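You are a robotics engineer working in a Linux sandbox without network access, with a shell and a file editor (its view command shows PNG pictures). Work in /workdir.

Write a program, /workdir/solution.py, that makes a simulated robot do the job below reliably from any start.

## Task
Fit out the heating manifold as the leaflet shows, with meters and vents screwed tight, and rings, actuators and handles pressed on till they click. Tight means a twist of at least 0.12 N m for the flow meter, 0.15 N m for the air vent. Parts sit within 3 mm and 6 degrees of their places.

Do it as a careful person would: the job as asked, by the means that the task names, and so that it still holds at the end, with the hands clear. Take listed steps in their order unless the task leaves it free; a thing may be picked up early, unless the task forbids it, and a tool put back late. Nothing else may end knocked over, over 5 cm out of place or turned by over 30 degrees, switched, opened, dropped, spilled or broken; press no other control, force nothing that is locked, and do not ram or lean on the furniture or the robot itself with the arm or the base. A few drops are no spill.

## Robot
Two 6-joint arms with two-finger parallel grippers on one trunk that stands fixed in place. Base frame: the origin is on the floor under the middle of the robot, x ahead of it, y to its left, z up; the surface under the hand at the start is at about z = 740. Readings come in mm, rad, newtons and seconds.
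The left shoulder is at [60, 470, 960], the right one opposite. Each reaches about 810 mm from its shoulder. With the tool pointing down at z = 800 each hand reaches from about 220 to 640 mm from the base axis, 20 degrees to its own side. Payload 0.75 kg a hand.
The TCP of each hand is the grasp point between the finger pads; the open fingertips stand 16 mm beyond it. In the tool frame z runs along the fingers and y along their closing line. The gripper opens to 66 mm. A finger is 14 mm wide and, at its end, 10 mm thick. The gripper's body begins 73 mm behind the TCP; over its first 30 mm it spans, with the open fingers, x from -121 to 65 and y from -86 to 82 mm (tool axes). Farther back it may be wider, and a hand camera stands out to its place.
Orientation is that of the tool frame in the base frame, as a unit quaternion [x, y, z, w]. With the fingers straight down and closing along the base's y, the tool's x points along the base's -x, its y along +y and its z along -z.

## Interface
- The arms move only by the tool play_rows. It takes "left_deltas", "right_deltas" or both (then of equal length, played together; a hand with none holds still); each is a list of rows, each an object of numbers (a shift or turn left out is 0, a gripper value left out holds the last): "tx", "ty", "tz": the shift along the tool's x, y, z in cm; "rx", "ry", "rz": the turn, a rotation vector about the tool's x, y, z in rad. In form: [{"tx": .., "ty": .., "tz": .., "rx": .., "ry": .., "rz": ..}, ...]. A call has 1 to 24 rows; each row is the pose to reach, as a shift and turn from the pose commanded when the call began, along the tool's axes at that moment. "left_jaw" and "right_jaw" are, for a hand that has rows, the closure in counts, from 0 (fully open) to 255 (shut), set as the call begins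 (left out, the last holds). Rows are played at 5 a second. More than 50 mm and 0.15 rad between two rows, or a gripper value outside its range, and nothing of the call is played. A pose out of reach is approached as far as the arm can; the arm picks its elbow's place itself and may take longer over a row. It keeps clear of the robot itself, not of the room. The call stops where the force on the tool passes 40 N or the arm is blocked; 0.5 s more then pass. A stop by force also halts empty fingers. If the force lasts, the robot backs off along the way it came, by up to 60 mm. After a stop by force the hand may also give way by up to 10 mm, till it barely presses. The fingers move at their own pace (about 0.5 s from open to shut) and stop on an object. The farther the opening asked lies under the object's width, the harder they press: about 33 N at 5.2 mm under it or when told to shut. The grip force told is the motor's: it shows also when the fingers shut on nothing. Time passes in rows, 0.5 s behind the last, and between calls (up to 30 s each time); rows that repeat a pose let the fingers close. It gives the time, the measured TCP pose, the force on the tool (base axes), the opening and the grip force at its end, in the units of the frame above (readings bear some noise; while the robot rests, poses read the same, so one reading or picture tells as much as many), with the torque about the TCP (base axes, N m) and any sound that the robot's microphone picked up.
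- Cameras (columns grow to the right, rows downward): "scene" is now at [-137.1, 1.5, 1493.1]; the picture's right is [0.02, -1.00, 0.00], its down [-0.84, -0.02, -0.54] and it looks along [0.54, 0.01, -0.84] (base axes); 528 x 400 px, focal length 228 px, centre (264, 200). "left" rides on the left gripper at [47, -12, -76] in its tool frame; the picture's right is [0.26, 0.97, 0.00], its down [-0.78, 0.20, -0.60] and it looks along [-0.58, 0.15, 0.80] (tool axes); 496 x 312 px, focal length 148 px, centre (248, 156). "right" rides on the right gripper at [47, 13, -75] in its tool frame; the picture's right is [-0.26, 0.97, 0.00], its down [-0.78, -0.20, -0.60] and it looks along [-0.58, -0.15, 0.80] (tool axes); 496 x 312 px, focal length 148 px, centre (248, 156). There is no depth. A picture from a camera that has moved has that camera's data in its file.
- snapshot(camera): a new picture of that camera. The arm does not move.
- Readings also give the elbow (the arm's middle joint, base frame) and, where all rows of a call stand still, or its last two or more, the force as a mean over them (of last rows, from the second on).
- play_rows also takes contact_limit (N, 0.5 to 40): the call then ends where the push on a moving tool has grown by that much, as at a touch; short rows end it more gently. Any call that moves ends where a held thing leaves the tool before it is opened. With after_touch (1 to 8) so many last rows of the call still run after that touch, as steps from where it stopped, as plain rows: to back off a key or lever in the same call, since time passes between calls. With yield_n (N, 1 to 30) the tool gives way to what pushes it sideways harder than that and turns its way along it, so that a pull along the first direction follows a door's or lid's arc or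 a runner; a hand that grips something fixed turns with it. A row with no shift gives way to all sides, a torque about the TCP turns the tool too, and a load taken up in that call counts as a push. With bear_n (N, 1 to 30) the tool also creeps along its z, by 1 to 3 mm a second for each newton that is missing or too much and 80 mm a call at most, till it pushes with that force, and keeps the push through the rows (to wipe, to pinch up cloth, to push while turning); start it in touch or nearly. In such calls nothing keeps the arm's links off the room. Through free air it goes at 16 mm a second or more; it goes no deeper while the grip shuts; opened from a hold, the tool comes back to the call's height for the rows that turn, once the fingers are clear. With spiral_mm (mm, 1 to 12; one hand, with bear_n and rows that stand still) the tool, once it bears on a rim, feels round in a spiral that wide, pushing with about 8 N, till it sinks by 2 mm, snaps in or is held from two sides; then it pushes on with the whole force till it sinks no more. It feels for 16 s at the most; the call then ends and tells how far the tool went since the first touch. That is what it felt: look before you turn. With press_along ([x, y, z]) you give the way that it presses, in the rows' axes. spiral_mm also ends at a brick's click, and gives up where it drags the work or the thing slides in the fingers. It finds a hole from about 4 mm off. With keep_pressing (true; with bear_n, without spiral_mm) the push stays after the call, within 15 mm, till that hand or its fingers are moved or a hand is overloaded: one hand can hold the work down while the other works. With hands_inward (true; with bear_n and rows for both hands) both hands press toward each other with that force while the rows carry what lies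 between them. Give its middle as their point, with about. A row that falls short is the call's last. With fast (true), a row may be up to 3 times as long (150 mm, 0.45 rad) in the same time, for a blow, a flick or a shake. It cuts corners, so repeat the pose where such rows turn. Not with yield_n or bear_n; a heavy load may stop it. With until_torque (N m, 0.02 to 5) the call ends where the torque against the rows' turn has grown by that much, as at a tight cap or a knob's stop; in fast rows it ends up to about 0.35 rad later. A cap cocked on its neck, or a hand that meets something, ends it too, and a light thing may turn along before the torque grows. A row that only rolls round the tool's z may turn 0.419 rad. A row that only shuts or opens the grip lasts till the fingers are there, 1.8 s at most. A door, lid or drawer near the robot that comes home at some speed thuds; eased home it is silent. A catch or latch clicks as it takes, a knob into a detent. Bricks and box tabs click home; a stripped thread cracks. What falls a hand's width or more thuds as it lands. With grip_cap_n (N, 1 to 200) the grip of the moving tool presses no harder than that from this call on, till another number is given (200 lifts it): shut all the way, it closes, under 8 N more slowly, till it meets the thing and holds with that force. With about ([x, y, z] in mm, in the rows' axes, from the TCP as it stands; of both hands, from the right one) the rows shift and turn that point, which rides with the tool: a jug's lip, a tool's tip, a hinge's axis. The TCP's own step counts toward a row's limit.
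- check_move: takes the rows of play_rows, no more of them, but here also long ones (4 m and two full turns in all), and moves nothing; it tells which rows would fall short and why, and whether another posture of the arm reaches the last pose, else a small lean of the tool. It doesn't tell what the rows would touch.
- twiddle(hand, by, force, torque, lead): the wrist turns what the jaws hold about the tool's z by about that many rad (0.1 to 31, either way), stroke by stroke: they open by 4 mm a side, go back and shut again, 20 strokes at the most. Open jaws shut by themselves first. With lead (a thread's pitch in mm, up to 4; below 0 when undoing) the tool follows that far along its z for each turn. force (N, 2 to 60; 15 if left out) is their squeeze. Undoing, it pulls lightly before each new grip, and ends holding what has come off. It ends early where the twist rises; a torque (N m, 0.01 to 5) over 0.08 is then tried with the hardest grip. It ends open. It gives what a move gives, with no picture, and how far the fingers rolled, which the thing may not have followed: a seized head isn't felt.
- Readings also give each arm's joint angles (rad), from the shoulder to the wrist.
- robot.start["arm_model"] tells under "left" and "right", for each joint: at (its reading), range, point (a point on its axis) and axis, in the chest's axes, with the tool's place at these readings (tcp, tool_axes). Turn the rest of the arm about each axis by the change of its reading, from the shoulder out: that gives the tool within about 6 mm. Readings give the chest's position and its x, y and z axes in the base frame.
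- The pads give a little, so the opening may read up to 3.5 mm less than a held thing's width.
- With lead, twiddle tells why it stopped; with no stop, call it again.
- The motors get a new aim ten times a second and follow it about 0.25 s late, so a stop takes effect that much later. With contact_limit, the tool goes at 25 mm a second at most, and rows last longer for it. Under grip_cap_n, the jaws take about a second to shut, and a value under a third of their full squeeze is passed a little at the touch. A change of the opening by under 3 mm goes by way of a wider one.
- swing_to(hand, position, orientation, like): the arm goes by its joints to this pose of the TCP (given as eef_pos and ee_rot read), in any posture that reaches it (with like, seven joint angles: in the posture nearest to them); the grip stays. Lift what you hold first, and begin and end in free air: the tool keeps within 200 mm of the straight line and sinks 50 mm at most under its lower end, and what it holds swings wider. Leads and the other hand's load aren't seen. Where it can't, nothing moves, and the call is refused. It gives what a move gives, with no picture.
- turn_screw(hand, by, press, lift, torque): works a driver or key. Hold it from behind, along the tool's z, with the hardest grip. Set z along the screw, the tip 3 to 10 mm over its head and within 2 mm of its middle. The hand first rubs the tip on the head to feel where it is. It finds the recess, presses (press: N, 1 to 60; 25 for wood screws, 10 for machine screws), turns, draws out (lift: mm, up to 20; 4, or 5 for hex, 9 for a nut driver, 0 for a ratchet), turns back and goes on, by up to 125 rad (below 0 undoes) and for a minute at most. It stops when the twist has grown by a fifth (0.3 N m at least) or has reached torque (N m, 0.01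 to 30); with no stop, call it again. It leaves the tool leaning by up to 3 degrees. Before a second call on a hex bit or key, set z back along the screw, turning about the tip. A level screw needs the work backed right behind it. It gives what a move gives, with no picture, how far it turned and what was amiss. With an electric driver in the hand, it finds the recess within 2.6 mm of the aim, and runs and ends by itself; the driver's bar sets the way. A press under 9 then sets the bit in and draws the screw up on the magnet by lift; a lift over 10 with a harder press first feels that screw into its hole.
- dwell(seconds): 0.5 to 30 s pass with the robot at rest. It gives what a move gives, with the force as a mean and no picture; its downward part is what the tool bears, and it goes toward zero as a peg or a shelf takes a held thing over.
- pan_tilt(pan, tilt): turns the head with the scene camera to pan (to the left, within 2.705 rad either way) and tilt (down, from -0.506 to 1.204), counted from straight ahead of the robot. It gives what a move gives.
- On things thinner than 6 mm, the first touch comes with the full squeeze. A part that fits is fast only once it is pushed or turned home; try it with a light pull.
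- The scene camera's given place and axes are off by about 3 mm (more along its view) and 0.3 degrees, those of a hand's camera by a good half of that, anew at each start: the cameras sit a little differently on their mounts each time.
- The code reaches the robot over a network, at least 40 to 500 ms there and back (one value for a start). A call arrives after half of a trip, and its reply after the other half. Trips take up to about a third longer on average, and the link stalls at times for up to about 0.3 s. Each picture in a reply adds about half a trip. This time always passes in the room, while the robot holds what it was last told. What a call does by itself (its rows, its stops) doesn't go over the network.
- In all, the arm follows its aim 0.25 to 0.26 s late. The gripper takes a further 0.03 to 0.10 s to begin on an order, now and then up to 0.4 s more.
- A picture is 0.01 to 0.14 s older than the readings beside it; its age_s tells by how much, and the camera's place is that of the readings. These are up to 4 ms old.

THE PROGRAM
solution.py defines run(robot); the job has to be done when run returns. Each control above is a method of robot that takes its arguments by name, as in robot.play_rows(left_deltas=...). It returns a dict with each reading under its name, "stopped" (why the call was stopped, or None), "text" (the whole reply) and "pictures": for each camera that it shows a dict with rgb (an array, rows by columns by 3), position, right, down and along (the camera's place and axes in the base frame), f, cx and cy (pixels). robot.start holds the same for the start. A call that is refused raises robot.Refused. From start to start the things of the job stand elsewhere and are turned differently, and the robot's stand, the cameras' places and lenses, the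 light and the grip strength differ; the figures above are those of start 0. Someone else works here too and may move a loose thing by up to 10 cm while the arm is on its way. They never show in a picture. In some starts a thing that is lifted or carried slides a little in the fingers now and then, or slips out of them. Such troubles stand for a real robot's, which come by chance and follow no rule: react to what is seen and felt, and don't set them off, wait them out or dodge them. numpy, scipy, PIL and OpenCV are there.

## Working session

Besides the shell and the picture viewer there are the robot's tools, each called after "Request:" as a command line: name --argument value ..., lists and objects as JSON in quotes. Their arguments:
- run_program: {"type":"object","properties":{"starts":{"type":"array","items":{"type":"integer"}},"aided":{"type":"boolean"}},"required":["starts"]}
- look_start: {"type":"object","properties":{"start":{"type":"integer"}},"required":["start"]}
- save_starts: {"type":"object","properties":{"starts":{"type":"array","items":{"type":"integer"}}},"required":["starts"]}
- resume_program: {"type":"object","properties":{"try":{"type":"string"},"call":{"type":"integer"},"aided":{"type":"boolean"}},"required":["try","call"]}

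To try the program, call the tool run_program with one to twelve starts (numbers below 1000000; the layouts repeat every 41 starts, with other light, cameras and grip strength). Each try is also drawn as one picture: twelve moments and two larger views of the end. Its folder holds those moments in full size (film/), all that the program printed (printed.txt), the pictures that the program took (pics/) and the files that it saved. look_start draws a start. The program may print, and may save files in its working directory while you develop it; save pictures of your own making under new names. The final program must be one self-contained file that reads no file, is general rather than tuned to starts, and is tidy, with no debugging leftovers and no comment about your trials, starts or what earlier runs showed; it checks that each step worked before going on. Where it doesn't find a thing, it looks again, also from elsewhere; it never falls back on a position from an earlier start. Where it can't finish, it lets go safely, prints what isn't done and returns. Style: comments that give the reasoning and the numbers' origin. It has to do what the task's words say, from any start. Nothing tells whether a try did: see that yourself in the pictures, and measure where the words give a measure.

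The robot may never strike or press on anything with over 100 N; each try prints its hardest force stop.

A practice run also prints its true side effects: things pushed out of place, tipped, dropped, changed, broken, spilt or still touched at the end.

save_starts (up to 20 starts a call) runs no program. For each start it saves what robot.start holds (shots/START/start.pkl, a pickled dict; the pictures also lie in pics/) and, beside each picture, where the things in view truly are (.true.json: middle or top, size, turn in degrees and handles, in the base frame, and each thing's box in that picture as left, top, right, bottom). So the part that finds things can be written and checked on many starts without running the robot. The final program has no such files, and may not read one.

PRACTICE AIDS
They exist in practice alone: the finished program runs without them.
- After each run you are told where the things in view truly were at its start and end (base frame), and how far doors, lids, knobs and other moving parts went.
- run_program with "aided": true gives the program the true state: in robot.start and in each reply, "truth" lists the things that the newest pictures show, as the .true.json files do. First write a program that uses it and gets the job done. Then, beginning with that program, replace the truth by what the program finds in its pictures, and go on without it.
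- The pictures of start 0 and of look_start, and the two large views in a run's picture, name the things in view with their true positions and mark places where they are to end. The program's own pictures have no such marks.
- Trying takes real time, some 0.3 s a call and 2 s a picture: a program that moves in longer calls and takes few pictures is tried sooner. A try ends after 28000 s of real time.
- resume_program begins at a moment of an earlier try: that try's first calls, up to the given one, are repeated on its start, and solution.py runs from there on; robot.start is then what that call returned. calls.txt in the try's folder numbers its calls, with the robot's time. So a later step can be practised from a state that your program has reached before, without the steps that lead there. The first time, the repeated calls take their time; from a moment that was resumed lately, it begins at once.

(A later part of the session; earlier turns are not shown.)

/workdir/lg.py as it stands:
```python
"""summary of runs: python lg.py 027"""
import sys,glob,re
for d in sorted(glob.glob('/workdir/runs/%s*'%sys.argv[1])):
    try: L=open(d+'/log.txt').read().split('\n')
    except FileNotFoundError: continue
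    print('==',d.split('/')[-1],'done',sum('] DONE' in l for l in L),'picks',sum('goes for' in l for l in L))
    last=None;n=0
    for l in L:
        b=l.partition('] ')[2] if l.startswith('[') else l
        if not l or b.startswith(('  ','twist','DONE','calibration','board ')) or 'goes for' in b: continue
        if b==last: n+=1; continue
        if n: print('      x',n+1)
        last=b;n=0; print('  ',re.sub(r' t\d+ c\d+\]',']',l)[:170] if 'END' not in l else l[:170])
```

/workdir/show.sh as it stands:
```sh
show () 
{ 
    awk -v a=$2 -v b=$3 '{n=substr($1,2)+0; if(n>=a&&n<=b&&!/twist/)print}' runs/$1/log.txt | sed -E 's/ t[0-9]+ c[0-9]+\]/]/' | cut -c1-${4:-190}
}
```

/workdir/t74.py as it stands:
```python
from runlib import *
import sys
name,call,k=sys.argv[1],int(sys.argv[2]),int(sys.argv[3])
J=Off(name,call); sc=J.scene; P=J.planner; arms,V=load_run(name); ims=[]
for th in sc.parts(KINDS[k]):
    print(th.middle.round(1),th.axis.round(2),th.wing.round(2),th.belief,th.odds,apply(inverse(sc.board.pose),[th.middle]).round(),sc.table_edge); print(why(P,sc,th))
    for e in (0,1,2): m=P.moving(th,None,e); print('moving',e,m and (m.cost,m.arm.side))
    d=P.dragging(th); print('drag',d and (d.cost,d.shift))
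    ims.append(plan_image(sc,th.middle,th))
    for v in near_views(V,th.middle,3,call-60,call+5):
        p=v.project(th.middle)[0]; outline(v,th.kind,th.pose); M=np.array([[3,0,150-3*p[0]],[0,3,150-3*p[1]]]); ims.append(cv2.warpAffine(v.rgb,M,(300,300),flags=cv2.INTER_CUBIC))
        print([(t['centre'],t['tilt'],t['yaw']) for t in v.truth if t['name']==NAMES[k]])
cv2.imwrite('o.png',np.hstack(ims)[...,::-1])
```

Request:
run_program --starts '[175,328,333,357,358,359,360,361,362,363,364,365]' --aided true

```text
start 175: the program ran to its end; ended at 2499 s after 1377 calls; force stops 0; side effects: none; picture: runs/042_start175/film.png
truly, at the start (base frame, mm): valve insert middle [447.0, -53.0, 755.0], turned 61.0 degrees; valve insert middle [290.0, -36.0, 755.0], turned -71.0 degrees; valve insert middle [545.0, 196.0, 769.0], turned -157.0 degrees; dial thermometer middle [650.0, 285.0, 757.0], turned 106.0 degrees; inlet cap middle [341.0, -85.0, 750.0], turned -29.0 degrees; dial thermometer middle [563.0, -51.0, 757.0], turned -96.0 degrees; inlet cap middle [306.0, 35.0, 758.0], turned -91.0 degrees; flow meter middle [341.0, 226.0, 764.0], turned 89.0 degrees; lock ring middle [304.0, 180.0, 746.0], turned -139.0 degrees; valve actuator middle [581.0, 345.0, 760.0], turned -18.0 degrees; flow meter middle [636.0, 223.0, 750.0], turned 88.0 degrees; lock ring middle [380.0, 333.0, 746.0], turned 151.0 degrees; valve actuator middle [488.0, 342.0, 766.0], turned 92.0 degrees; flow meter middle [454.0, 196.0, 790.0], turned -95.0 degrees; lock ring middle [299.0, 292.0, 746.0], turned -62.0 degrees; valve actuator middle [554.0, 133.0, 780.0], turned -90.0 degrees
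truly, at the end (base frame, mm): dial thermometer middle [501.0, -198.0, 858.0], turned 104.0 degrees; inlet cap middle [409.0, -105.0, 800.0], turned -2.0 degrees; dial thermometer middle [405.0, -194.0, 838.0], turned -130.0 degrees; inlet cap middle [505.0, -111.0, 820.0], turned 177.0 degrees; valve actuator middle [403.0, -244.0, 852.0], turned -129.0 degrees; flow meter middle [499.0, -248.0, 876.0], turned 18.0 degrees; valve actuator middle [399.0, -343.0, 852.0], turned 90.0 degrees; valve actuator middle [401.0, -293.0, 852.0], turned 7.0 degrees; air vent middle [492.0, -398.0, 874.0], turned -31.0 degrees; red wing handle middle [503.0, -145.0, 861.0], turned -93.0 degrees; air vent middle [396.0, -393.0, 854.0], turned -71.0 degrees; blue wing handle middle [407.0, -141.0, 841.0], turned 87.0 degrees; clip pack middle [412.0, 490.0, 749.0], turned -86.0 degrees; brown site box right inner wall middle [404.0, 599.0, 741.0], turned to 0.0 degrees (shut 90.0, open 0.0); brown site box right wall top middle [404.0, 628.0, 741.0], turned to 0.0 degrees (shut 90.0, open 0.0); brown site box right front ear middle [322.0, 662.0, 741.0], turned to -0.0 degrees (shut 90.0, open 0.0)
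truly, parts that move: brown site box right inner wall turns from 90 (shut) to 0 (open) degrees: 0 at the start, 0 to 0 on the way, 0 at the end; brown site box right wall top turns from 90 (shut) to 0 (open) degrees: 0 at the start, 0 to 0 on the way, 0 at the end; brown site box right outer wall turns from 90 (shut) to 0 (open) degrees: 0 at the start, 0 to 0 on the way, 0 at the end; brown site box right back ear turns from 90 (shut) to 0 (open) degrees: 0 at the start, 0 to 0 on the way, 0 at the end; brown site box front wall turns from 90 (shut) to 0 (open) degrees: 0 at the start, 0 to 0 on the way, 0 at the end; brown site box right front ear turns from 90 (shut) to 0 (open) degrees: -0 at the start, -0 to -0 on the way, -0 at the end; brown site box right lid wing turns from 90 (shut) to 0 (open) degrees: 0 at the start, 0 to 0 on the way, 0 at the end; brown site box lid turns from 90 (shut) to 0 (open) degrees: -0 at the start, -0 to -0 on the way, -0 at the end

start 328: the program ran to its end; ended at 2394 s after 1192 calls; force stops 0; side effects: none; picture: runs/042_start328/film.png
truly, at the start (base frame, mm): valve insert middle [364.0, 105.0, 769.0], turned 51.0 degrees; valve insert middle [621.0, 183.0, 755.0], turned -154.0 degrees; valve insert middle [571.0, 57.0, 769.0], turned -51.0 degrees; dial thermometer middle [500.0, 139.0, 771.0], turned 95.0 degrees; inlet cap middle [296.0, 119.0, 750.0], turned 94.0 degrees; dial thermometer middle [309.0, -33.0, 757.0], turned 104.0 degrees; inlet cap middle [423.0, -175.0, 750.0], turned 18.0 degrees; flow meter middle [359.0, 55.0, 790.0], turned 101.0 degrees; lock ring middle [403.0, 259.0, 746.0], turned -105.0 degrees; valve actuator middle [559.0, 140.0, 780.0], turned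 136.0 degrees; flow meter middle [438.0, 90.0, 790.0], turned 116.0 degrees; lock ring middle [336.0, 255.0, 746.0], turned -111.0 degrees; valve actuator middle [501.0, 274.0, 766.0], turned 127.0 degrees; flow meter middle [537.0, -48.0, 790.0], turned -70.0 degrees; lock ring middle [541.0, -151.0, 746.0], turned 156.0 degrees; valve actuator middle [643.0, 130.0, 766.0], turned -13.0 degrees
truly, at the end (base frame, mm): dial thermometer middle [405.0, -294.0, 838.0], turned 7.0 degrees; inlet cap middle [505.0, -210.0, 819.0], turned -3.0 degrees; dial thermometer middle [501.0, -298.0, 858.0], turned 103.0 degrees; inlet cap middle [409.0, -206.0, 800.0], turned -2.0 degrees; flow meter middle [495.0, -448.0, 876.0], turned 41.0 degrees; lock ring middle [497.0, -398.0, 868.0], turned -37.0 degrees; valve actuator middle [399.0, -443.0, 852.0], turned 85.0 degrees; valve actuator middle [401.0, -393.0, 852.0], turned -175.0 degrees; flow meter middle [497.0, -398.0, 876.0], turned -70.0 degrees; lock ring middle [495.0, -448.0, 868.0], turned 155.0 degrees; valve actuator middle [403.0, -344.0, 852.0], turned -25.0 degrees; air vent middle [397.0, -493.0, 854.0], turned -56.0 degrees; red wing handle middle [503.0, -245.0, 861.0], turned 87.0 degrees; air vent middle [492.0, -498.0, 874.0], turned 135.0 degrees; blue wing handle middle [407.0, -241.0, 841.0], turned -93.0 degrees; heating manifold middle [450.0, -364.0, 801.0], turned -92.0 degrees
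truly, parts that move: brown site box right inner wall turns from 90 (shut) to 0 (open) degrees: 0 at the start, 0 to 0 on the way, 0 at the end; brown site box right wall top turns from 90 (shut) to 0 (open) degrees: 0 at the start, 0 to 0 on the way, 0 at the end; brown site box right outer wall turns from 90 (shut) to 0 (open) degrees: 0 at the start, 0 to 0 on the way, 0 at the end; brown site box right back ear turns from 90 (shut) to 0 (open) degrees: 0 at the start, 0 to 0 on the way, 0 at the end; brown site box front wall turns from 90 (shut) to 0 (open) degrees: 0 at the start, 0 to 0 on the way, 0 at the end; brown site box back wall turns from 90 (shut) to 0 (open) degrees: -0 at the start, -0 to -0 on the way, -0 at the end; brown site box right lid wing turns from 90 (shut) to 0 (open) degrees: 0 at the start, 0 to 0 on the way, 0 at the end; brown site box left front ear turns from 90 (shut) to 0 (open) degrees: -0 at the start, -0 to -0 on the way, -0 at the end

start 333: the program ran to its end; ended at 6551 s after 2666 calls; force stops 0; side effects: none; picture: runs/042_start333/film.png
truly, at the start (base frame, mm): valve insert middle [358.0, 329.0, 755.0], turned 172.0 degrees; valve insert middle [540.0, 217.0, 769.0], turned -26.0 degrees; valve insert middle [362.0, 35.0, 769.0], turned -50.0 degrees; dial thermometer middle [526.0, 54.0, 771.0], turned -78.0 degrees; inlet cap middle [408.0, 133.0, 765.0], turned -168.0 degrees; dial thermometer middle [419.0, 227.0, 771.0], turned 43.0 degrees; inlet cap middle [295.0, -99.0, 750.0], turned 155.0 degrees; flow meter middle [303.0, 253.0, 776.0], turned -99.0 degrees; lock ring middle [464.0, 308.0, 746.0], turned 76.0 degrees; valve actuator middle [553.0, 149.0, 780.0],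 turned -114.0 degrees; flow meter middle [651.0, 235.0, 776.0], turned 13.0 degrees; lock ring middle [293.0, 85.0, 746.0], turned 174.0 degrees; valve actuator middle [634.0, 134.0, 766.0], turned -141.0 degrees; flow meter middle [359.0, 195.0, 790.0], turned -142.0 degrees; lock ring middle [308.0, 319.0, 746.0], turned -56.0 degrees; valve actuator middle [611.0, 292.0, 766.0], turned 82.0 degrees
truly, at the end (base frame, mm): dial thermometer middle [526.0, 54.0, 771.0], turned -78.0 degrees; inlet cap middle [408.0, 132.0, 766.0], turned -168.0 degrees; dial thermometer middle [419.0, 227.0, 771.0], turned 43.0 degrees; inlet cap middle [295.0, -99.0, 750.0], turned 155.0 degrees; flow meter middle [499.0, -346.0, 876.0], turned -161.0 degrees; lock ring middle [499.0, -346.0, 868.0], turned 74.0 degrees; valve actuator middle [401.0, -393.0, 852.0], turned -116.0 degrees; flow meter middle [500.0, -296.0, 876.0], turned 9.0 degrees; lock ring middle [497.0, -396.0, 868.0], turned -158.0 degrees; valve actuator middle [404.0, -293.0, 852.0], turned -102.0 degrees; flow meter middle [497.0, -396.0, 876.0], turned -144.0 degrees; lock ring middle [500.0, -296.0, 868.0], turned -131.0 degrees; valve actuator middle [403.0, -343.0, 852.0], turned 80.0 degrees; air vent middle [675.0, 513.0, 755.0], turned -69.0 degrees; red wing handle middle [408.0, -54.0, 764.0], turned -99.0 degrees; air vent middle [496.0, -446.0, 874.0], turned -143.0 degrees
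truly, parts that move: brown site box right inner wall turns from 90 (shut) to 0 (open) degrees: 0 at the start, 0 to 0 on the way, 0 at the end; brown site box right wall top turns from 90 (shut) to 0 (open) degrees: 0 at the start, 0 to 0 on the way, 0 at the end; brown site box right outer wall turns from 90 (shut) to 0 (open) degrees: 0 at the start, 0 to 0 on the way, 0 at the end; brown site box right back ear turns from 90 (shut) to 0 (open) degrees: 0 at the start, 0 to 0 on the way, 0 at the end; brown site box front wall turns from 90 (shut) to 0 (open) degrees: 0 at the start, 0 to 0 on the way, 0 at the end; brown site box right lid wing turns from 90 (shut) to 0 (open) degrees: 0 at the start, 0 to 0 on the way, 0 at the end; brown site box back wall turns from 90 (shut) to 0 (open) degrees: -0 at the start, -0 to -0 on the way, -0 at the end; brown site box right front ear turns from 90 (shut) to 0 (open) degrees: -0 at the start, -0 to -0 on the way, -0 at the end

start 357: the program ran to its end; ended at 2619 s after 1468 calls; force stops 0; side effects: none; picture: runs/042_start357/film.png
truly, at the start (base frame, mm): valve insert middle [539.0, 386.0, 751.0], turned 9.0 degrees; valve insert middle [374.0, 280.0, 769.0], turned 110.0 degrees; valve insert middle [440.0, -9.0, 755.0], turned 69.0 degrees; dial thermometer middle [522.0, 449.0, 759.0], turned 14.0 degrees; inlet cap middle [389.0, 220.0, 764.0], turned 58.0 degrees; dial thermometer middle [499.0, 93.0, 771.0], turned 71.0 degrees; inlet cap middle [387.0, 135.0, 764.0], turned -144.0 degrees; flow meter middle [360.0, 383.0, 776.0], turned -17.0 degrees; lock ring middle [454.0, 300.0, 760.0], turned 15.0 degrees; valve actuator middle [447.0, 429.0, 766.0], turned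 97.0 degrees; flow meter middle [526.0, 245.0, 790.0], turned 1.0 degrees; lock ring middle [605.0, 429.0, 746.0], turned 87.0 degrees; valve actuator middle [660.0, 279.0, 766.0], turned -166.0 degrees; flow meter middle [627.0, 175.0, 790.0], turned 118.0 degrees; lock ring middle [535.0, -6.0, 746.0], turned 61.0 degrees; valve actuator middle [593.0, 264.0, 780.0], turned -123.0 degrees
truly, at the end (base frame, mm): dial thermometer middle [455.0, -143.0, 838.0], turned -162.0 degrees; inlet cap middle [552.0, -56.0, 820.0], turned -1.0 degrees; dial thermometer middle [550.0, -144.0, 858.0], turned -2.0 degrees; inlet cap middle [456.0, -53.0, 800.0], turned 0.0 degrees; flow meter middle [549.0, -244.0, 876.0], turned -108.0 degrees; lock ring middle [549.0, -244.0, 868.0], turned 85.0 degrees; valve actuator middle [453.0, -243.0, 852.0], turned -85.0 degrees; flow meter middle [548.0, -294.0, 876.0], turned -60.0 degrees; lock ring middle [548.0, -294.0, 868.0], turned 98.0 degrees; valve actuator middle [454.0, -193.0, 852.0], turned -87.0 degrees; flow meter middle [550.0, -194.0, 876.0], turned 117.0 degrees; lock ring middle [550.0, -194.0, 868.0], turned -180.0 degrees; valve actuator middle [452.0, -293.0, 852.0], turned -124.0 degrees; air vent middle [451.0, -343.0, 854.0], turned 94.0 degrees; red wing handle middle [551.0, -91.0, 861.0], turned 89.0 degrees; air vent middle [547.0, -344.0, 874.0], turned 95.0 degrees
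truly, parts that move: brown site box right inner wall turns from 90 (shut) to 0 (open) degrees: 0 at the start, 0 to 0 on the way, 0 at the end; brown site box right wall top turns from 90 (shut) to 0 (open) degrees: 0 at the start, 0 to 0 on the way, 0 at the end; brown site box right outer wall turns from 90 (shut) to 0 (open) degrees: 0 at the start, 0 to 0 on the way, 0 at the end; brown site box right back ear turns from 90 (shut) to 0 (open) degrees: 0 at the start, 0 to 0 on the way, 0 at the end; brown site box right front ear turns from 90 (shut) to 0 (open) degrees: -0 at the start, -0 to -0 on the way, -0 at the end; brown site box right lid wing turns from 90 (shut) to 0 (open) degrees: 0 at the start, 0 to 0 on the way, 0 at the end; brown site box front wall turns from 90 (shut) to 0 (open) degrees: 0 at the start, 0 to 0 on the way, 0 at the end

start 358: the program ran to its end; ended at 2333 s after 1294 calls; force stops 0; side effects: none; picture: runs/042_start358/film.png
truly, at the start (base frame, mm): valve insert middle [376.0, 224.0, 769.0], turned 68.0 degrees; valve insert middle [652.0, 264.0, 755.0], turned -66.0 degrees; valve insert middle [568.0, 34.0, 769.0], turned -95.0 degrees; dial thermometer middle [439.0, 195.0, 771.0], turned 94.0 degrees; inlet cap middle [308.0, -59.0, 750.0], turned 100.0 degrees; dial thermometer middle [435.0, -47.0, 757.0], turned 22.0 degrees; inlet cap middle [305.0, 9.0, 758.0], turned 66.0 degrees; flow meter middle [294.0, 323.0, 776.0], turned 162.0 degrees; lock ring middle [502.0, 36.0, 760.0], turned -88.0 degrees; valve actuator middle [431.0, 12.0, 780.0], turned 176.0 degrees; flow meter middle [508.0, -46.0, 776.0], turned 30.0 degrees; lock ring middle [310.0, 117.0, 754.0], turned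 -114.0 degrees; valve actuator middle [611.0, 198.0, 766.0], turned 101.0 degrees; flow meter middle [426.0, 139.0, 790.0], turned -69.0 degrees; lock ring middle [469.0, 345.0, 746.0], turned 68.0 degrees; valve actuator middle [606.0, 345.0, 766.0], turned -53.0 degrees
truly, at the end (base frame, mm): dial thermometer middle [405.0, -193.0, 838.0], turned 179.0 degrees; inlet cap middle [407.0, -106.0, 799.0], turned -1.0 degrees; dial thermometer middle [501.0, -196.0, 858.0], turned 22.0 degrees; inlet cap middle [503.0, -108.0, 819.0], turned -1.0 degrees; flow meter middle [500.0, -245.0, 876.0], turned -3.0 degrees; lock ring middle [500.0, -245.0, 868.0], turned 133.0 degrees; valve actuator middle [402.0, -343.0, 852.0], turned 176.0 degrees; flow meter middle [498.0, -345.0, 876.0], turned 29.0 degrees; lock ring middle [498.0, -345.0, 868.0], turned -131.0 degrees; valve actuator middle [404.0, -243.0, 852.0], turned 100.0 degrees; flow meter middle [499.0, -295.0, 876.0], turned -156.0 degrees; lock ring middle [499.0, -295.0, 868.0], turned 88.0 degrees; valve actuator middle [403.0, -293.0, 852.0], turned -54.0 degrees; air vent middle [401.0, -393.0, 854.0], turned -64.0 degrees; red wing handle middle [502.0, -142.0, 861.0], turned -92.0 degrees; air vent middle [497.0, -395.0, 874.0], turned 151.0 degrees
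truly, parts that move: brown site box right inner wall turns from 90 (shut) to 0 (open) degrees: 0 at the start, 0 to 0 on the way, 0 at the end; brown site box right wall top turns from 90 (shut) to 0 (open) degrees: 0 at the start, 0 to 0 on the way, 0 at the end; brown site box right outer wall turns from 90 (shut) to 0 (open) degrees: 0 at the start, 0 to 0 on the way, 0 at the end; brown site box right back ear turns from 90 (shut) to 0 (open) degrees: 0 at the start, 0 to 0 on the way, 0 at the end; brown site box front wall turns from 90 (shut) to 0 (open) degrees: 0 at the start, 0 to 0 on the way, 0 at the end; brown site box right front ear turns from 90 (shut) to 0 (open) degrees: -0 at the start, -0 to -0 on the way, -0 at the end; brown site box right lid wing turns from 90 (shut) to 0 (open) degrees: 0 at the start, 0 to 0 on the way, 0 at the end

start 359: the program ran to its end; ended at 2445 s after 1285 calls; force stops 0; side effects: none; picture: runs/042_start359/film.png
truly, at the start (base frame, mm): valve insert middle [391.0, 64.0, 769.0], turned -76.0 degrees; valve insert middle [396.0, -34.0, 769.0], turned -94.0 degrees; valve insert middle [293.0, -44.0, 751.0], turned -133.0 degrees; dial thermometer middle [488.0, 40.0, 773.0], turned -90.0 degrees; inlet cap middle [334.0, 123.0, 764.0], turned 158.0 degrees; dial thermometer middle [509.0, -94.0, 757.0], turned -120.0 degrees; inlet cap middle [406.0, -102.0, 750.0], turned 178.0 degrees; flow meter middle [574.0, 231.0, 790.0], turned 89.0 degrees; lock ring middle [312.0, 233.0, 755.0], turned -77.0 degrees; valve actuator middle [642.0, 194.0, 766.0], turned -55.0 degrees; flow meter middle [428.0, 204.0, 764.0], turned 85.0 degrees; lock ring middle [560.0, 68.0, 760.0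], turned 100.0 degrees; valve actuator middle [580.0, 312.0, 766.0], turned -164.0 degrees; flow meter middle [580.0, 21.0, 790.0], turned 135.0 degrees; lock ring middle [487.0, 300.0, 746.0], turned -134.0 degrees; valve actuator middle [388.0, 318.0, 766.0], turned 31.0 degrees
truly, at the end (base frame, mm): dial thermometer middle [405.0, -244.0, 838.0], turned -171.0 degrees; inlet cap middle [503.0, -159.0, 820.0], turned 178.0 degrees; dial thermometer middle [501.0, -246.0, 858.0], turned -131.0 degrees; inlet cap middle [408.0, -157.0, 799.0], turned 179.0 degrees; flow meter middle [498.0, -346.0, 876.0], turned 93.0 degrees; lock ring middle [500.0, -297.0, 868.0], turned -50.0 degrees; valve actuator middle [404.0, -294.0, 852.0], turned -66.0 degrees; flow meter middle [500.0, -297.0, 876.0], turned -171.0 degrees; lock ring middle [498.0, -346.0, 868.0], turned -31.0 degrees; valve actuator middle [401.0, -394.0, 852.0], turned 28.0 degrees; flow meter middle [497.0, -396.0, 876.0], turned 134.0 degrees; lock ring middle [497.0, -396.0, 868.0], turned -175.0 degrees; valve actuator middle [402.0, -344.0, 852.0], turned -7.0 degrees; air vent middle [400.0, -444.0, 854.0], turned -177.0 degrees; red wing handle middle [503.0, -194.0, 861.0], turned 89.0 degrees; air vent middle [495.0, -446.0, 874.0], turned 1.0 degrees
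truly, parts that move: brown site box right inner wall turns from 90 (shut) to 0 (open) degrees: 0 at the start, 0 to 0 on the way, 0 at the end; brown site box right wall top turns from 90 (shut) to 0 (open) degrees: 0 at the start, 0 to 0 on the way, 0 at the end; brown site box right outer wall turns from 90 (shut) to 0 (open) degrees: 0 at the start, 0 to 0 on the way, 0 at the end; brown site box right back ear turns from 90 (shut) to 0 (open) degrees: 0 at the start, 0 to 0 on the way, 0 at the end; brown site box front wall turns from 90 (shut) to 0 (open) degrees: 0 at the start, 0 to 0 on the way, 0 at the end; brown site box right lid wing turns from 90 (shut) to 0 (open) degrees: 0 at the start, 0 to 0 on the way, 0 at the end; brown site box back wall turns from 90 (shut) to 0 (open) degrees: -0 at the start, -0 to -0 on the way, -0 at the end; brown site box right front ear turns from 90 (shut) to 0 (open) degrees: -0 at the start, -0 to -0 on the way, -0 at the end

start 360: the program ran to its end; ended at 2333 s after 1288 calls; force stops 0; side effects: none; picture: runs/042_start360/film.png
truly, at the start (base frame, mm): valve insert middle [466.0, 187.0, 755.0], turned -125.0 degrees; valve insert middle [465.0, 77.0, 770.0], turned -165.0 degrees; valve insert middle [447.0, -113.0, 769.0], turned 14.0 degrees; dial thermometer middle [510.0, -40.0, 766.0], turned 6.0 degrees; inlet cap middle [381.0, -77.0, 764.0], turned -132.0 degrees; dial thermometer middle [622.0, 61.0, 757.0], turned -128.0 degrees; inlet cap middle [302.0, -103.0, 757.0], turned -1.0 degrees; flow meter middle [604.0, 211.0, 776.0], turned -84.0 degrees; lock ring middle [382.0, -134.0, 760.0], turned -11.0 degrees; valve actuator middle [640.0, 138.0, 766.0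], turned -130.0 degrees; flow meter middle [568.0, -4.0, 790.0], turned 96.0 degrees; lock ring middle [318.0, 203.0, 746.0], turned 90.0 degrees; valve actuator middle [360.0, 44.0, 780.0], turned -62.0 degrees; flow meter middle [294.0, 136.0, 776.0], turned 102.0 degrees; lock ring middle [415.0, 210.0, 746.0], turned -175.0 degrees; valve actuator middle [545.0, 123.0, 780.0], turned 80.0 degrees
truly, at the end (base frame, mm): dial thermometer middle [501.0, -346.0, 858.0], turned -93.0 degrees; inlet cap middle [407.0, -256.0, 800.0], turned -1.0 degrees; dial thermometer middle [404.0, -344.0, 838.0], turned 3.0 degrees; inlet cap middle [503.0, -258.0, 820.0], turned 179.0 degrees; lock ring middle [497.0, -496.0, 868.0], turned -13.0 degrees; valve actuator middle [403.0, -393.0, 852.0], turned -142.0 degrees; flow meter middle [498.0, -446.0, 876.0], turned 92.0 degrees; lock ring middle [498.0, -446.0, 868.0], turned 99.0 degrees; valve actuator middle [401.0, -493.0, 852.0], turned -64.0 degrees; flow meter middle [497.0, -496.0, 876.0], turned 90.0 degrees; lock ring middle [499.0, -396.0, 868.0], turned -178.0 degrees; valve actuator middle [402.0, -443.0, 852.0], turned 48.0 degrees; air vent middle [496.0, -546.0, 874.0], turned 5.0 degrees; red wing handle middle [502.0, -293.0, 861.0], turned -91.0 degrees; air vent middle [400.0, -543.0, 854.0], turned 147.0 degrees; blue wing handle middle [406.0, -290.0, 841.0], turned -91.0 degrees
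truly, parts that move: brown site box right inner wall turns from 90 (shut) to 0 (open) degrees: 0 at the start, 0 to 0 on the way, 0 at the end; brown site box right wall top turns from 90 (shut) to 0 (open) degrees: 0 at the start, 0 to 0 on the way, 0 at the end; brown site box right outer wall turns from 90 (shut) to 0 (open) degrees: 0 at the start, 0 to 0 on the way, 0 at the end; brown site box right front ear turns from 90 (shut) to 0 (open) degrees: -0 at the start, -0 to -0 on the way, -0 at the end; brown site box right back ear turns from 90 (shut) to 0 (open) degrees: 0 at the start, 0 to 0 on the way, 0 at the end; brown site box front wall turns from 90 (shut) to 0 (open) degrees: 0 at the start, 0 to 0 on the way, 0 at the end; brown site box back wall turns from 90 (shut) to 0 (open) degrees: -0 at the start, -0 to -0 on the way, -0 at the end; brown site box right lid wing turns from 90 (shut) to 0 (open) degrees: 0 at the start, 0 to 0 on the way, 0 at the end

start 361: the program ran to its end; ended at 1677 s after 843 calls; force stops 0; side effects: none; picture: runs/042_start361/film.png
truly, at the start (base frame, mm): valve insert middle [299.0, 78.0, 751.0], turned -111.0 degrees; valve insert middle [445.0, 284.0, 769.0], turned 176.0 degrees; valve insert middle [585.0, -106.0, 751.0], turned -179.0 degrees; dial thermometer middle [488.0, 90.0, 773.0], turned -90.0 degrees; inlet cap middle [628.0, 239.0, 750.0], turned 178.0 degrees; dial thermometer middle [422.0, 9.0, 771.0], turned 84.0 degrees; inlet cap middle [305.0, -2.0, 758.0], turned 89.0 degrees; flow meter middle [461.0, 331.0, 776.0], turned -64.0 degrees; lock ring middle [338.0, 338.0, 746.0], turned -70.0 degrees; valve actuator middle [609.0, 336.0, 766.0], turned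 38.0 degrees; flow meter middle [402.0, 307.0, 790.0], turned -28.0 degrees; lock ring middle [406.0, -57.0, 746.0], turned 102.0 degrees; valve actuator middle [539.0, 217.0, 780.0], turned 59.0 degrees; flow meter middle [395.0, 362.0, 776.0], turned 65.0 degrees; lock ring middle [310.0, 172.0, 754.0], turned 89.0 degrees; valve actuator middle [508.0, -57.0, 766.0], turned -121.0 degrees
truly, at the end (base frame, mm): valve insert middle [403.0, -292.0, 836.0], turned -77.0 degrees; valve insert middle [403.0, -342.0, 836.0], turned 175.0 degrees; valve insert middle [545.0, -176.0, 751.0], turned 171.0 degrees; dial thermometer middle [488.0, 90.0, 773.0], turned -90.0 degrees; inlet cap middle [628.0, 239.0, 750.0], turned 178.0 degrees; dial thermometer middle [423.0, 8.0, 771.0], turned 84.0 degrees; inlet cap middle [304.0, -2.0, 758.0], turned 89.0 degrees; flow meter middle [500.0, -243.0, 876.0], turned -64.0 degrees; lock ring middle [500.0, -293.0, 868.0], turned 9.0 degrees; valve actuator middle [609.0, 336.0, 766.0], turned 38.0 degrees; flow meter middle [499.0, -343.0, 876.0], turned -28.0 degrees; lock ring middle [499.0, -343.0, 868.0], turned 101.0 degrees; valve actuator middle [539.0, 217.0, 780.0], turned 59.0 degrees; flow meter middle [500.0, -293.0, 876.0], turned 75.0 degrees; lock ring middle [500.0, -243.0, 868.0], turned 99.0 degrees; valve actuator middle [508.0, -57.0, 766.0], turned -121.0 degrees
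truly, parts that move: brown site box right inner wall turns from 90 (shut) to 0 (open) degrees: 0 at the start, 0 to 0 on the way, 0 at the end; brown site box right wall top turns from 90 (shut) to 0 (open) degrees: 0 at the start, 0 to 0 on the way, 0 at the end; brown site box right outer wall turns from 90 (shut) to 0 (open) degrees: 0 at the start, 0 to 0 on the way, 0 at the end; brown site box right back ear turns from 90 (shut) to 0 (open) degrees: 0 at the start, 0 to 0 on the way, 0 at the end; brown site box front wall turns from 90 (shut) to 0 (open) degrees: 0 at the start, 0 to 0 on the way, 0 at the end; brown site box right front ear turns from 90 (shut) to 0 (open) degrees: -0 at the start, -0 to -0 on the way, -0 at the end; brown site box right lid wing turns from 90 (shut) to 0 (open) degrees: 0 at the start, 0 to 0 on the way, 0 at the end

start 362: the program ran to its end; ended at 2660 s after 1437 calls; force stops 0; side effects: none; picture: runs/042_start362/film.png
truly, at the start (base frame, mm): valve insert middle [531.0, 213.0, 769.0], turned -72.0 degrees; valve insert middle [359.0, 170.0, 755.0], turned 134.0 degrees; valve insert middle [664.0, 187.0, 751.0], turned 70.0 degrees; dial thermometer middle [539.0, 65.0, 771.0], turned -136.0 degrees; inlet cap middle [395.0, 261.0, 750.0], turned -147.0 degrees; dial thermometer middle [465.0, 62.0, 771.0], turned 2.0 degrees; inlet cap middle [518.0, -142.0, 757.0], turned -172.0 degrees; flow meter middle [531.0, -32.0, 764.0], turned 80.0 degrees; lock ring middle [488.0, 267.0, 746.0], turned -77.0 degrees; valve actuator middle [416.0, 191.0, 780.0], turned 129.0 degrees; flow meter middle [541.0, -66.0, 764.0], turned -74.0 degrees; lock ring middle [514.0, 154.0, 760.0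], turned 63.0 degrees; valve actuator middle [602.0, 238.0, 766.0], turned -104.0 degrees; flow meter middle [654.0, 127.0, 776.0], turned 49.0 degrees; lock ring middle [414.0, -1.0, 760.0], turned -5.0 degrees; valve actuator middle [604.0, 33.0, 780.0], turned -90.0 degrees
truly, at the end (base frame, mm): dial thermometer middle [454.0, -293.0, 838.0], turned 108.0 degrees; inlet cap middle [455.0, -205.0, 800.0], turned 0.0 degrees; dial thermometer middle [551.0, -293.0, 858.0], turned 11.0 degrees; inlet cap middle [551.0, -206.0, 819.0], turned 0.0 degrees; flow meter middle [550.0, -443.0, 876.0], turned 24.0 degrees; lock ring middle [550.0, -393.0, 868.0], turned -56.0 degrees; valve actuator middle [454.0, -443.0, 852.0], turned 179.0 degrees; flow meter middle [550.0, -343.0, 876.0], turned -55.0 degrees; lock ring middle [550.0, -343.0, 868.0], turned 101.0 degrees; valve actuator middle [454.0, -393.0, 852.0], turned -161.0 degrees; flow meter middle [550.0, -393.0, 876.0], turned 18.0 degrees; lock ring middle [550.0, -443.0, 868.0], turned -6.0 degrees; valve actuator middle [454.0, -343.0, 852.0], turned 174.0 degrees; air vent middle [550.0, -493.0, 874.0], turned 97.0 degrees; red wing handle middle [551.0, -240.0, 861.0], turned -91.0 degrees; air vent middle [454.0, -493.0, 854.0], turned -51.0 degrees
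truly, parts that move: brown site box right inner wall turns from 90 (shut) to 0 (open) degrees: 0 at the start, 0 to 0 on the way, 0 at the end; brown site box right wall top turns from 90 (shut) to 0 (open) degrees: 0 at the start, 0 to 0 on the way, 0 at the end; brown site box right front ear turns from 90 (shut) to 0 (open) degrees: -0 at the start, -0 to -0 on the way, -0 at the end; brown site box right outer wall turns from 90 (shut) to 0 (open) degrees: 0 at the start, 0 to 0 on the way, 0 at the end; brown site box front wall turns from 90 (shut) to 0 (open) degrees: 0 at the start, 0 to 0 on the way, 0 at the end; brown site box right back ear turns from 90 (shut) to 0 (open) degrees: 0 at the start, 0 to 0 on the way, 0 at the end; brown site box back wall turns from 90 (shut) to 0 (open) degrees: -0 at the start, -0 to -0 on the way, -0 at the end; brown site box right lid wing turns from 90 (shut) to 0 (open) degrees: 0 at the start, 0 to 0 on the way, 0 at the end

start 363: the program ran to its end; ended at 2162 s after 1256 calls; force stops 0; side effects: none; picture: runs/042_start363/film.png
truly, at the start (base frame, mm): valve insert middle [300.0, 5.0, 755.0], turned 121.0 degrees; valve insert middle [406.0, 96.0, 770.0], turned -21.0 degrees; valve insert middle [289.0, -50.0, 755.0], turned -163.0 degrees; dial thermometer middle [488.0, 40.0, 773.0], turned -90.0 degrees; inlet cap middle [305.0, -115.0, 750.0], turned 28.0 degrees; dial thermometer middle [496.0, -104.0, 757.0], turned -35.0 degrees; inlet cap middle [414.0, -34.0, 764.0], turned -90.0 degrees; flow meter middle [301.0, 310.0, 776.0], turned 34.0 degrees; lock ring middle [617.0, 173.0, 746.0], turned 47.0 degrees; valve actuator middle [494.0, 286.0, 766.0],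 turned -161.0 degrees; flow meter middle [562.0, 291.0, 776.0], turned 152.0 degrees; lock ring middle [362.0, -106.0, 746.0], turned -79.0 degrees; valve actuator middle [347.0, 145.0, 780.0], turned -117.0 degrees; flow meter middle [469.0, 204.0, 790.0], turned 178.0 degrees; lock ring middle [349.0, 4.0, 760.0], turned -6.0 degrees; valve actuator middle [628.0, 271.0, 766.0], turned 52.0 degrees
truly, at the end (base frame, mm): dial thermometer middle [405.0, -243.0, 838.0], turned -171.0 degrees; inlet cap middle [406.0, -156.0, 799.0], turned 179.0 degrees; dial thermometer middle [501.0, -244.0, 858.0], turned -37.0 degrees; inlet cap middle [502.0, -157.0, 819.0], turned 0.0 degrees; flow meter middle [500.0, -294.0, 876.0], turned 33.0 degrees; lock ring middle [500.0, -294.0, 868.0], turned 65.0 degrees; valve actuator middle [403.0, -343.0, 852.0], turned -112.0 degrees; flow meter middle [499.0, -394.0, 876.0], turned -4.0 degrees; lock ring middle [499.0, -344.0, 868.0], turned -81.0 degrees; valve actuator middle [403.0, -393.0, 852.0], turned 143.0 degrees; flow meter middle [499.0, -344.0, 876.0], turned 162.0 degrees; lock ring middle [499.0, -394.0, 868.0], turned -7.0 degrees; valve actuator middle [404.0, -293.0, 852.0], turned 110.0 degrees; air vent middle [402.0, -443.0, 854.0], turned 74.0 degrees; red wing handle middle [501.0, -191.0, 861.0], turned 89.0 degrees; air vent middle [498.0, -444.0, 874.0], turned 97.0 degrees
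truly, parts that move: brown site box right inner wall turns from 90 (shut) to 0 (open) degrees: 0 at the start, 0 to 0 on the way, 0 at the end; brown site box right wall top turns from 90 (shut) to 0 (open) degrees: 0 at the start, 0 to 0 on the way, 0 at the end; brown site box right outer wall turns from 90 (shut) to 0 (open) degrees: 0 at the start, 0 to 0 on the way, 0 at the end; brown site box right back ear turns from 90 (shut) to 0 (open) degrees: 0 at the start, 0 to 0 on the way, 0 at the end; brown site box front wall turns from 90 (shut) to 0 (open) degrees: 0 at the start, 0 to 0 on the way, 0 at the end; brown site box right lid wing turns from 90 (shut) to 0 (open) degrees: 0 at the start, 0 to 0 on the way, 0 at the end; brown site box back wall turns from 90 (shut) to 0 (open) degrees: -0 at the start, -0 to -0 on the way, -0 at the end; brown site box right front ear turns from 90 (shut) to 0 (open) degrees: -0 at the start, -0 to -0 on the way, -0 at the end

start 364: the program ran to its end; ended at 3207 s after 1745 calls; force stops 0; side effects: none; picture: runs/042_start364/film.png
truly, at the start (base frame, mm): valve insert middle [464.0, 13.0, 769.0], turned 76.0 degrees; valve insert middle [371.0, 211.0, 769.0], turned 175.0 degrees; valve insert middle [306.0, 243.0, 755.0], turned -1.0 degrees; dial thermometer middle [396.0, 132.0, 771.0], turned -157.0 degrees; inlet cap middle [382.0, 22.0, 764.0], turned 136.0 degrees; dial thermometer middle [486.0, 173.0, 771.0], turned -178.0 degrees; inlet cap middle [467.0, 232.0, 765.0], turned -4.0 degrees; flow meter middle [305.0, 306.0, 776.0], turned 26.0 degrees; lock ring middle [466.0, 94.0, 760.0], turned -106.0 degrees; valve actuator middle [568.0, 219.0, 780.0],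 turned -78.0 degrees; flow meter middle [611.0, 267.0, 776.0], turned 177.0 degrees; lock ring middle [527.0, 281.0, 746.0], turned 135.0 degrees; valve actuator middle [648.0, 157.0, 766.0], turned 76.0 degrees; flow meter middle [561.0, -7.0, 790.0], turned -99.0 degrees; lock ring middle [357.0, -70.0, 760.0], turned 64.0 degrees; valve actuator middle [457.0, -61.0, 780.0], turned 96.0 degrees
truly, at the end (base frame, mm): dial thermometer middle [501.0, -247.0, 858.0], turned 64.0 degrees; inlet cap middle [504.0, -160.0, 820.0], turned -2.0 degrees; dial thermometer middle [405.0, -244.0, 838.0], turned -170.0 degrees; inlet cap middle [534.0, 201.0, 765.0], turned -35.0 degrees; valve actuator middle [402.0, -344.0, 852.0], turned -70.0 degrees; valve actuator middle [403.0, -294.0, 852.0], turned -16.0 degrees; flow meter middle [496.0, -397.0, 876.0], turned -100.0 degrees; lock ring middle [496.0, -397.0, 868.0], turned 61.0 degrees; valve actuator middle [400.0, -394.0, 852.0], turned 94.0 degrees; air vent middle [495.0, -447.0, 874.0], turned 47.0 degrees; red wing handle middle [503.0, -194.0, 861.0], turned -92.0 degrees; air vent middle [399.0, -444.0, 854.0], turned -10.0 degrees; blue wing handle middle [407.0, -191.0, 841.0], turned -92.0 degrees; clip pack middle [412.0, 440.0, 749.0], turned -86.0 degrees; heating manifold middle [451.0, -313.0, 801.0], turned -92.0 degrees; brown site box right inner wall middle [404.0, 549.0, 741.0], turned to 0.0 degrees (shut 90.0, open 0.0)
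truly, parts that move: brown site box right inner wall turns from 90 (shut) to 0 (open) degrees: 0 at the start, 0 to 0 on the way, 0 at the end; brown site box right wall top turns from 90 (shut) to 0 (open) degrees: 0 at the start, 0 to 0 on the way, 0 at the end; brown site box right outer wall turns from 90 (shut) to 0 (open) degrees: 0 at the start, 0 to 0 on the way, 0 at the end; brown site box right back ear turns from 90 (shut) to 0 (open) degrees: 0 at the start, 0 to 0 on the way, 0 at the end; brown site box front wall turns from 90 (shut) to 0 (open) degrees: 0 at the start, 0 to 0 on the way, 0 at the end; brown site box right lid wing turns from 90 (shut) to 0 (open) degrees: 0 at the start, 0 to 0 on the way, 0 at the end; brown site box back wall turns from 90 (shut) to 0 (open) degrees: -0 at the start, -0 to -0 on the way, -0 at the end; brown site box right front ear turns from 90 (shut) to 0 (open) degrees: -0 at the start, -0 to -0 on the way, -0 at the end

start 365: the program ran to its end; ended at 2457 s after 1360 calls; force stops 0; side effects: none; picture: runs/042_start365/film.png
truly, at the start (base frame, mm): valve insert middle [347.0, 170.0, 769.0], turned 16.0 degrees; valve insert middle [386.0, 93.0, 769.0], turned 12.0 degrees; valve insert middle [510.0, 29.0, 769.0], turned -131.0 degrees; dial thermometer middle [332.0, 229.0, 771.0], turned -72.0 degrees; inlet cap middle [448.0, 147.0, 764.0], turned 14.0 degrees; dial thermometer middle [543.0, 232.0, 771.0], turned 110.0 degrees; inlet cap middle [539.0, -58.0, 750.0], turned -48.0 degrees; flow meter middle [464.0, 7.0, 790.0], turned -130.0 degrees; lock ring middle [309.0, 103.0, 754.0], turned -113.0 degrees; valve actuator middle [580.0, 157.0, 780.0],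 turned 177.0 degrees; flow meter middle [418.0, 193.0, 764.0], turned 102.0 degrees; lock ring middle [476.0, 373.0, 746.0], turned 24.0 degrees; valve actuator middle [629.0, 240.0, 766.0], turned 62.0 degrees; flow meter middle [288.0, 151.0, 776.0], turned -179.0 degrees; lock ring middle [356.0, -10.0, 760.0], turned -68.0 degrees; valve actuator middle [547.0, 354.0, 766.0], turned -59.0 degrees
truly, at the end (base frame, mm): dial thermometer middle [501.0, -193.0, 858.0], turned -32.0 degrees; inlet cap middle [501.0, -105.0, 819.0], turned 0.0 degrees; dial thermometer middle [405.0, -193.0, 838.0], turned 122.0 degrees; inlet cap middle [405.0, -105.0, 799.0], turned -180.0 degrees; flow meter middle [501.0, -343.0, 876.0], turned -130.0 degrees; lock ring middle [501.0, -293.0, 868.0], turned 180.0 degrees; valve actuator middle [405.0, -292.0, 852.0], turned -122.0 degrees; flow meter middle [501.0, -243.0, 876.0], turned -85.0 degrees; lock ring middle [501.0, -243.0, 868.0], turned 74.0 degrees; valve actuator middle [405.0, -242.0, 852.0], turned 112.0 degrees; flow meter middle [501.0, -293.0, 876.0], turned -178.0 degrees; valve actuator middle [405.0, -342.0, 852.0], turned -48.0 degrees; air vent middle [405.0, -392.0, 854.0], turned 102.0 degrees; red wing handle middle [501.0, -140.0, 861.0], turned 90.0 degrees; air vent middle [501.0, -393.0, 874.0], turned 62.0 degrees; blue wing handle middle [405.0, -139.0, 841.0], turned -89.0 degrees
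truly, parts that move: brown site box right inner wall turns from 90 (shut) to 0 (open) degrees: 0 at the start, 0 to 0 on the way, 0 at the end; brown site box right wall top turns from 90 (shut) to 0 (open) degrees: 0 at the start, 0 to 0 on the way, 0 at the end; brown site box right front ear turns from 90 (shut) to 0 (open) degrees: -0 at the start, -0 to -0 on the way, -0 at the end; brown site box right outer wall turns from 90 (shut) to 0 (open) degrees: 0 at the start, 0 to 0 on the way, 0 at the end; brown site box right back ear turns from 90 (shut) to 0 (open) degrees: 0 at the start, 0 to 0 on the way, 0 at the end; brown site box front wall turns from 90 (shut) to 0 (open) degrees: 0 at the start, 0 to 0 on the way, 0 at the end; brown site box right lid wing turns from 90 (shut) to 0 (open) degrees: 0 at the start, 0 to 0 on the way, 0 at the end; brown site box back wall turns from 90 (shut) to 0 (open) degrees: -0 at the start, -0 to -0 on the way, -0 at the end
```

```bash
cd /workdir; python lg.py 042 | cut -c1-200 | head -150
```

```text
== 042_start175 done 24 picks 34
   [365 p56] the flow meter slipped out
   [370 p57] looking for a flow meter
   [1377 p177 t2499 c94] END real 2502 s; not done: []
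== 042_start328 done 24 picks 31
   [1192 p167 t2394 c72] END real 2487 s; not done: []
== 042_start333 done 13 picks 25
   [846 p115] there is no room for the hand
   [935 p125] the air vent slipped out
   [938 p126] looking for a air vent
   [1185 p185] no air vent could be got at
      x 20
   [2666 p680 t6551 c150] END real 5421 s; not done: ['air vent on the blue bar at 100', 'thermometer on the red bar at -100']
== 042_start357 done 24 picks 38
   [459 p69] the lock ring isn't where it was
   [1248 p164] there is no room for the hand
   [1468 p202 t2619 c90] END real 2582 s; not done: []
== 042_start358 done 24 picks 32
   [286 p51] the flow meter on the red bar at -50 stuck 9 mm short
   [660 p95] the fingers closed to 0 mm on the valve insert, not to 23
   [1080 p143] the thermometer on the blue bar at -100 stuck 5 mm short
   [1294 p174 t2333 c70] END real 2393 s; not done: []
== 042_start359 done 24 picks 38
   [648 p96] the valve insert slipped out
   [651 p97] looking for a valve insert
   [734 p111] there is no room for the hand
   [739 p113] the actuator isn't where it was
      x 2
   [1234 p175] there is no room for the hand
   [1247 p178] the inlet cap isn't where it was
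   [1285 p188 t2445 c88] END real 2572 s; not done: []
== 042_start360 done 24 picks 39
   [395 p59] the lock ring isn't where it was
   [991 p136] there is no room for the hand
      x 3
   [1019 p144] looking for a thermometer
      x 2
   [1288 p190 t2332 c87] END real 2353 s; not done: []
== 042_start361 done 8 picks 20
   [651 p98] looking for a valve insert
      x 4
   [729 p114] no valve insert could be got at
      x 20
   [843 p157 t1677 c106] END real 1687 s; not done: ['valve insert on the blue bar at -50', 'actuator on the blue bar at 50']
== 042_start362 done 24 picks 35
   [437 p63] the lock ring isn't where it was
   [885 p118] the actuator slipped out
   [890 p119] looking for a actuator
   [935 p126] the actuator slipped out
   [940 p127] looking for a actuator
   [1437 p182 t2660 c76] END real 2588 s; not done: []
== 042_start363 done 24 picks 30
   [827 p116] the air vent on the red bar at 100 stuck 10 mm short
   [1256 p167 t2162 c72] END real 2361 s; not done: []
== 042_start364 done 19 picks 56
   [470 p73] the valve insert slipped out
   [473 p74] looking for a valve insert
      x 2
   [1087 p160] looking for a blue handle
      x 3
   [1289 p193] the inlet cap slipped out
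   [1294 p194] looking for a inlet cap
   [1309 p197] the inlet cap slipped out
   [1314 p198] looking for a inlet cap
   [1330 p201] the inlet cap slipped out
   [1335 p202] looking for a inlet cap
   [1365 p206] the inlet cap slipped out
   [1368 p207] looking for a inlet cap
   [1381 p210] the inlet cap slipped out
   [1386 p211] looking for a inlet cap
   [1396 p214] the inlet cap slipped out
   [1401 p215] looking for a inlet cap
   [1415 p218] the inlet cap slipped out
   [1420 p219] looking for a inlet cap
   [1434 p222] the inlet cap slipped out
   [1439 p223] looking for a inlet cap
   [1457 p226] the inlet cap slipped out
   [1462 p227] looking for a inlet cap
   [1476 p230] the inlet cap slipped out
   [1481 p231] looking for a inlet cap
   [1498 p234] the inlet cap slipped out
   [1503 p235] looking for a inlet cap
   [1524 p239] the inlet cap slipped out
   [1529 p240] looking for a inlet cap
   [1540 p243] the inlet cap slipped out
   [1545 p244] looking for a inlet cap
   [1558 p247] the inlet cap slipped out
   [1563 p248] looking for a inlet cap
   [1582 p251] the inlet cap slipped out
   [1587 p252] looking for a inlet cap
   [1605 p255] the inlet cap slipped out
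   [1610 p256] looking for a inlet cap
   [1622 p259] the inlet cap slipped out
   [1627 p260] looking for a inlet cap
   [1641 p263] the inlet cap slipped out
   [1646 p264] looking for a inlet cap
   [1667 p267] the inlet cap slipped out
   [1670 p267] RESURVEY 0 25
   [1744 p301] the inlet cap isn't where it was
   [1745 p301 t3207 c123] END real 3087 s; not done: ['inlet cap on the blue bar at -187']
== 042_start365 done 24 picks 38
   [651 p101] there is no room for the hand
      x 2
   [1250 p170] the inlet cap on the red bar at -187 stuck 11 mm short
   [1289 p177] looking for a inlet cap
      x 2
   [1360 p192 t2457 c87] END real 2514 s; not done: []
```

```bash
cd /workdir && . ./show.sh; show 042_start361 600 760 170 | grep -v "stage\|aim\|over \|release\|inspect" | head -50; ls runs/042_start361/ck | sort -n | tail -32 | tr '\n' ' '; python t74.py 042_start361 735 2 2>&1 | tail
```

```text
[610 p91] valve insert on the blue bar at 0: the right arm goes for the valve insert at [368.  14. 770.]
[637 p96] DONE valve insert on the blue bar at 0 [-3.  -1.6  0. ] 0
[637 p96] valve insert on the blue bar at -50: the right arm goes for the valve insert at [ 586. -104.  751.]
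[651 p98] looking for a valve insert
[660 p100] valve insert on the blue bar at -50: the right arm goes for the valve insert at [ 579. -128.  752.]
[673 p102] looking for a valve insert
[682 p104] valve insert on the blue bar at -50: the right arm goes for the valve insert at [ 549. -142.  752.]
[693 p106] looking for a valve insert
[704 p109] valve insert on the blue bar at -50: the right arm goes for the valve insert at [ 548. -160.  752.]
[718 p111] looking for a valve insert
[729 p114] no valve insert could be got at
[733 p116] no valve insert could be got at
[737 p118] no valve insert could be got at
[747 p121] no valve insert could be got at
[753 p123] no valve insert could be got at
[757 p125] no valve insert could be got at
481.pkl 514.pkl 537.pkl 567.pkl 569.pkl 589.pkl 610.pkl 635.pkl 637.pkl 651.pkl 673.pkl 693.pkl 718.pkl 731.pkl 735.pkl 739.pkl 749.pkl 755.pkl 759.pkl 764.pkl 772.pkl 778.pkl 783.pkl 787.pkl 795.pkl 802.pkl 806.pkl 810.pkl 819.pkl 825.pkl 830.pkl 835.pkl [ 547.1 -173.4  751.6] [-0.01  0.99  0.16] [0. 1. 0.] 4.0 30.096693533214456 [[  94. -320.   12.]] 256.0
lean 9814 reach 4389 body 0 fingers 0 reach+body 0 reach+fingers 0 body+fingers 0 all 0
moving 0 None
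moving 1 None
moving 2 None
drag None
[([546.0, -144.0, 752.0], 81, 171.0)]
[([403.0, -292.0, 836.0], 0, -77.0), ([546.0, -162.0, 751.0], 81, 170.0)]
[([546.0, -162.0, 751.0], 81, 170.0)]
```

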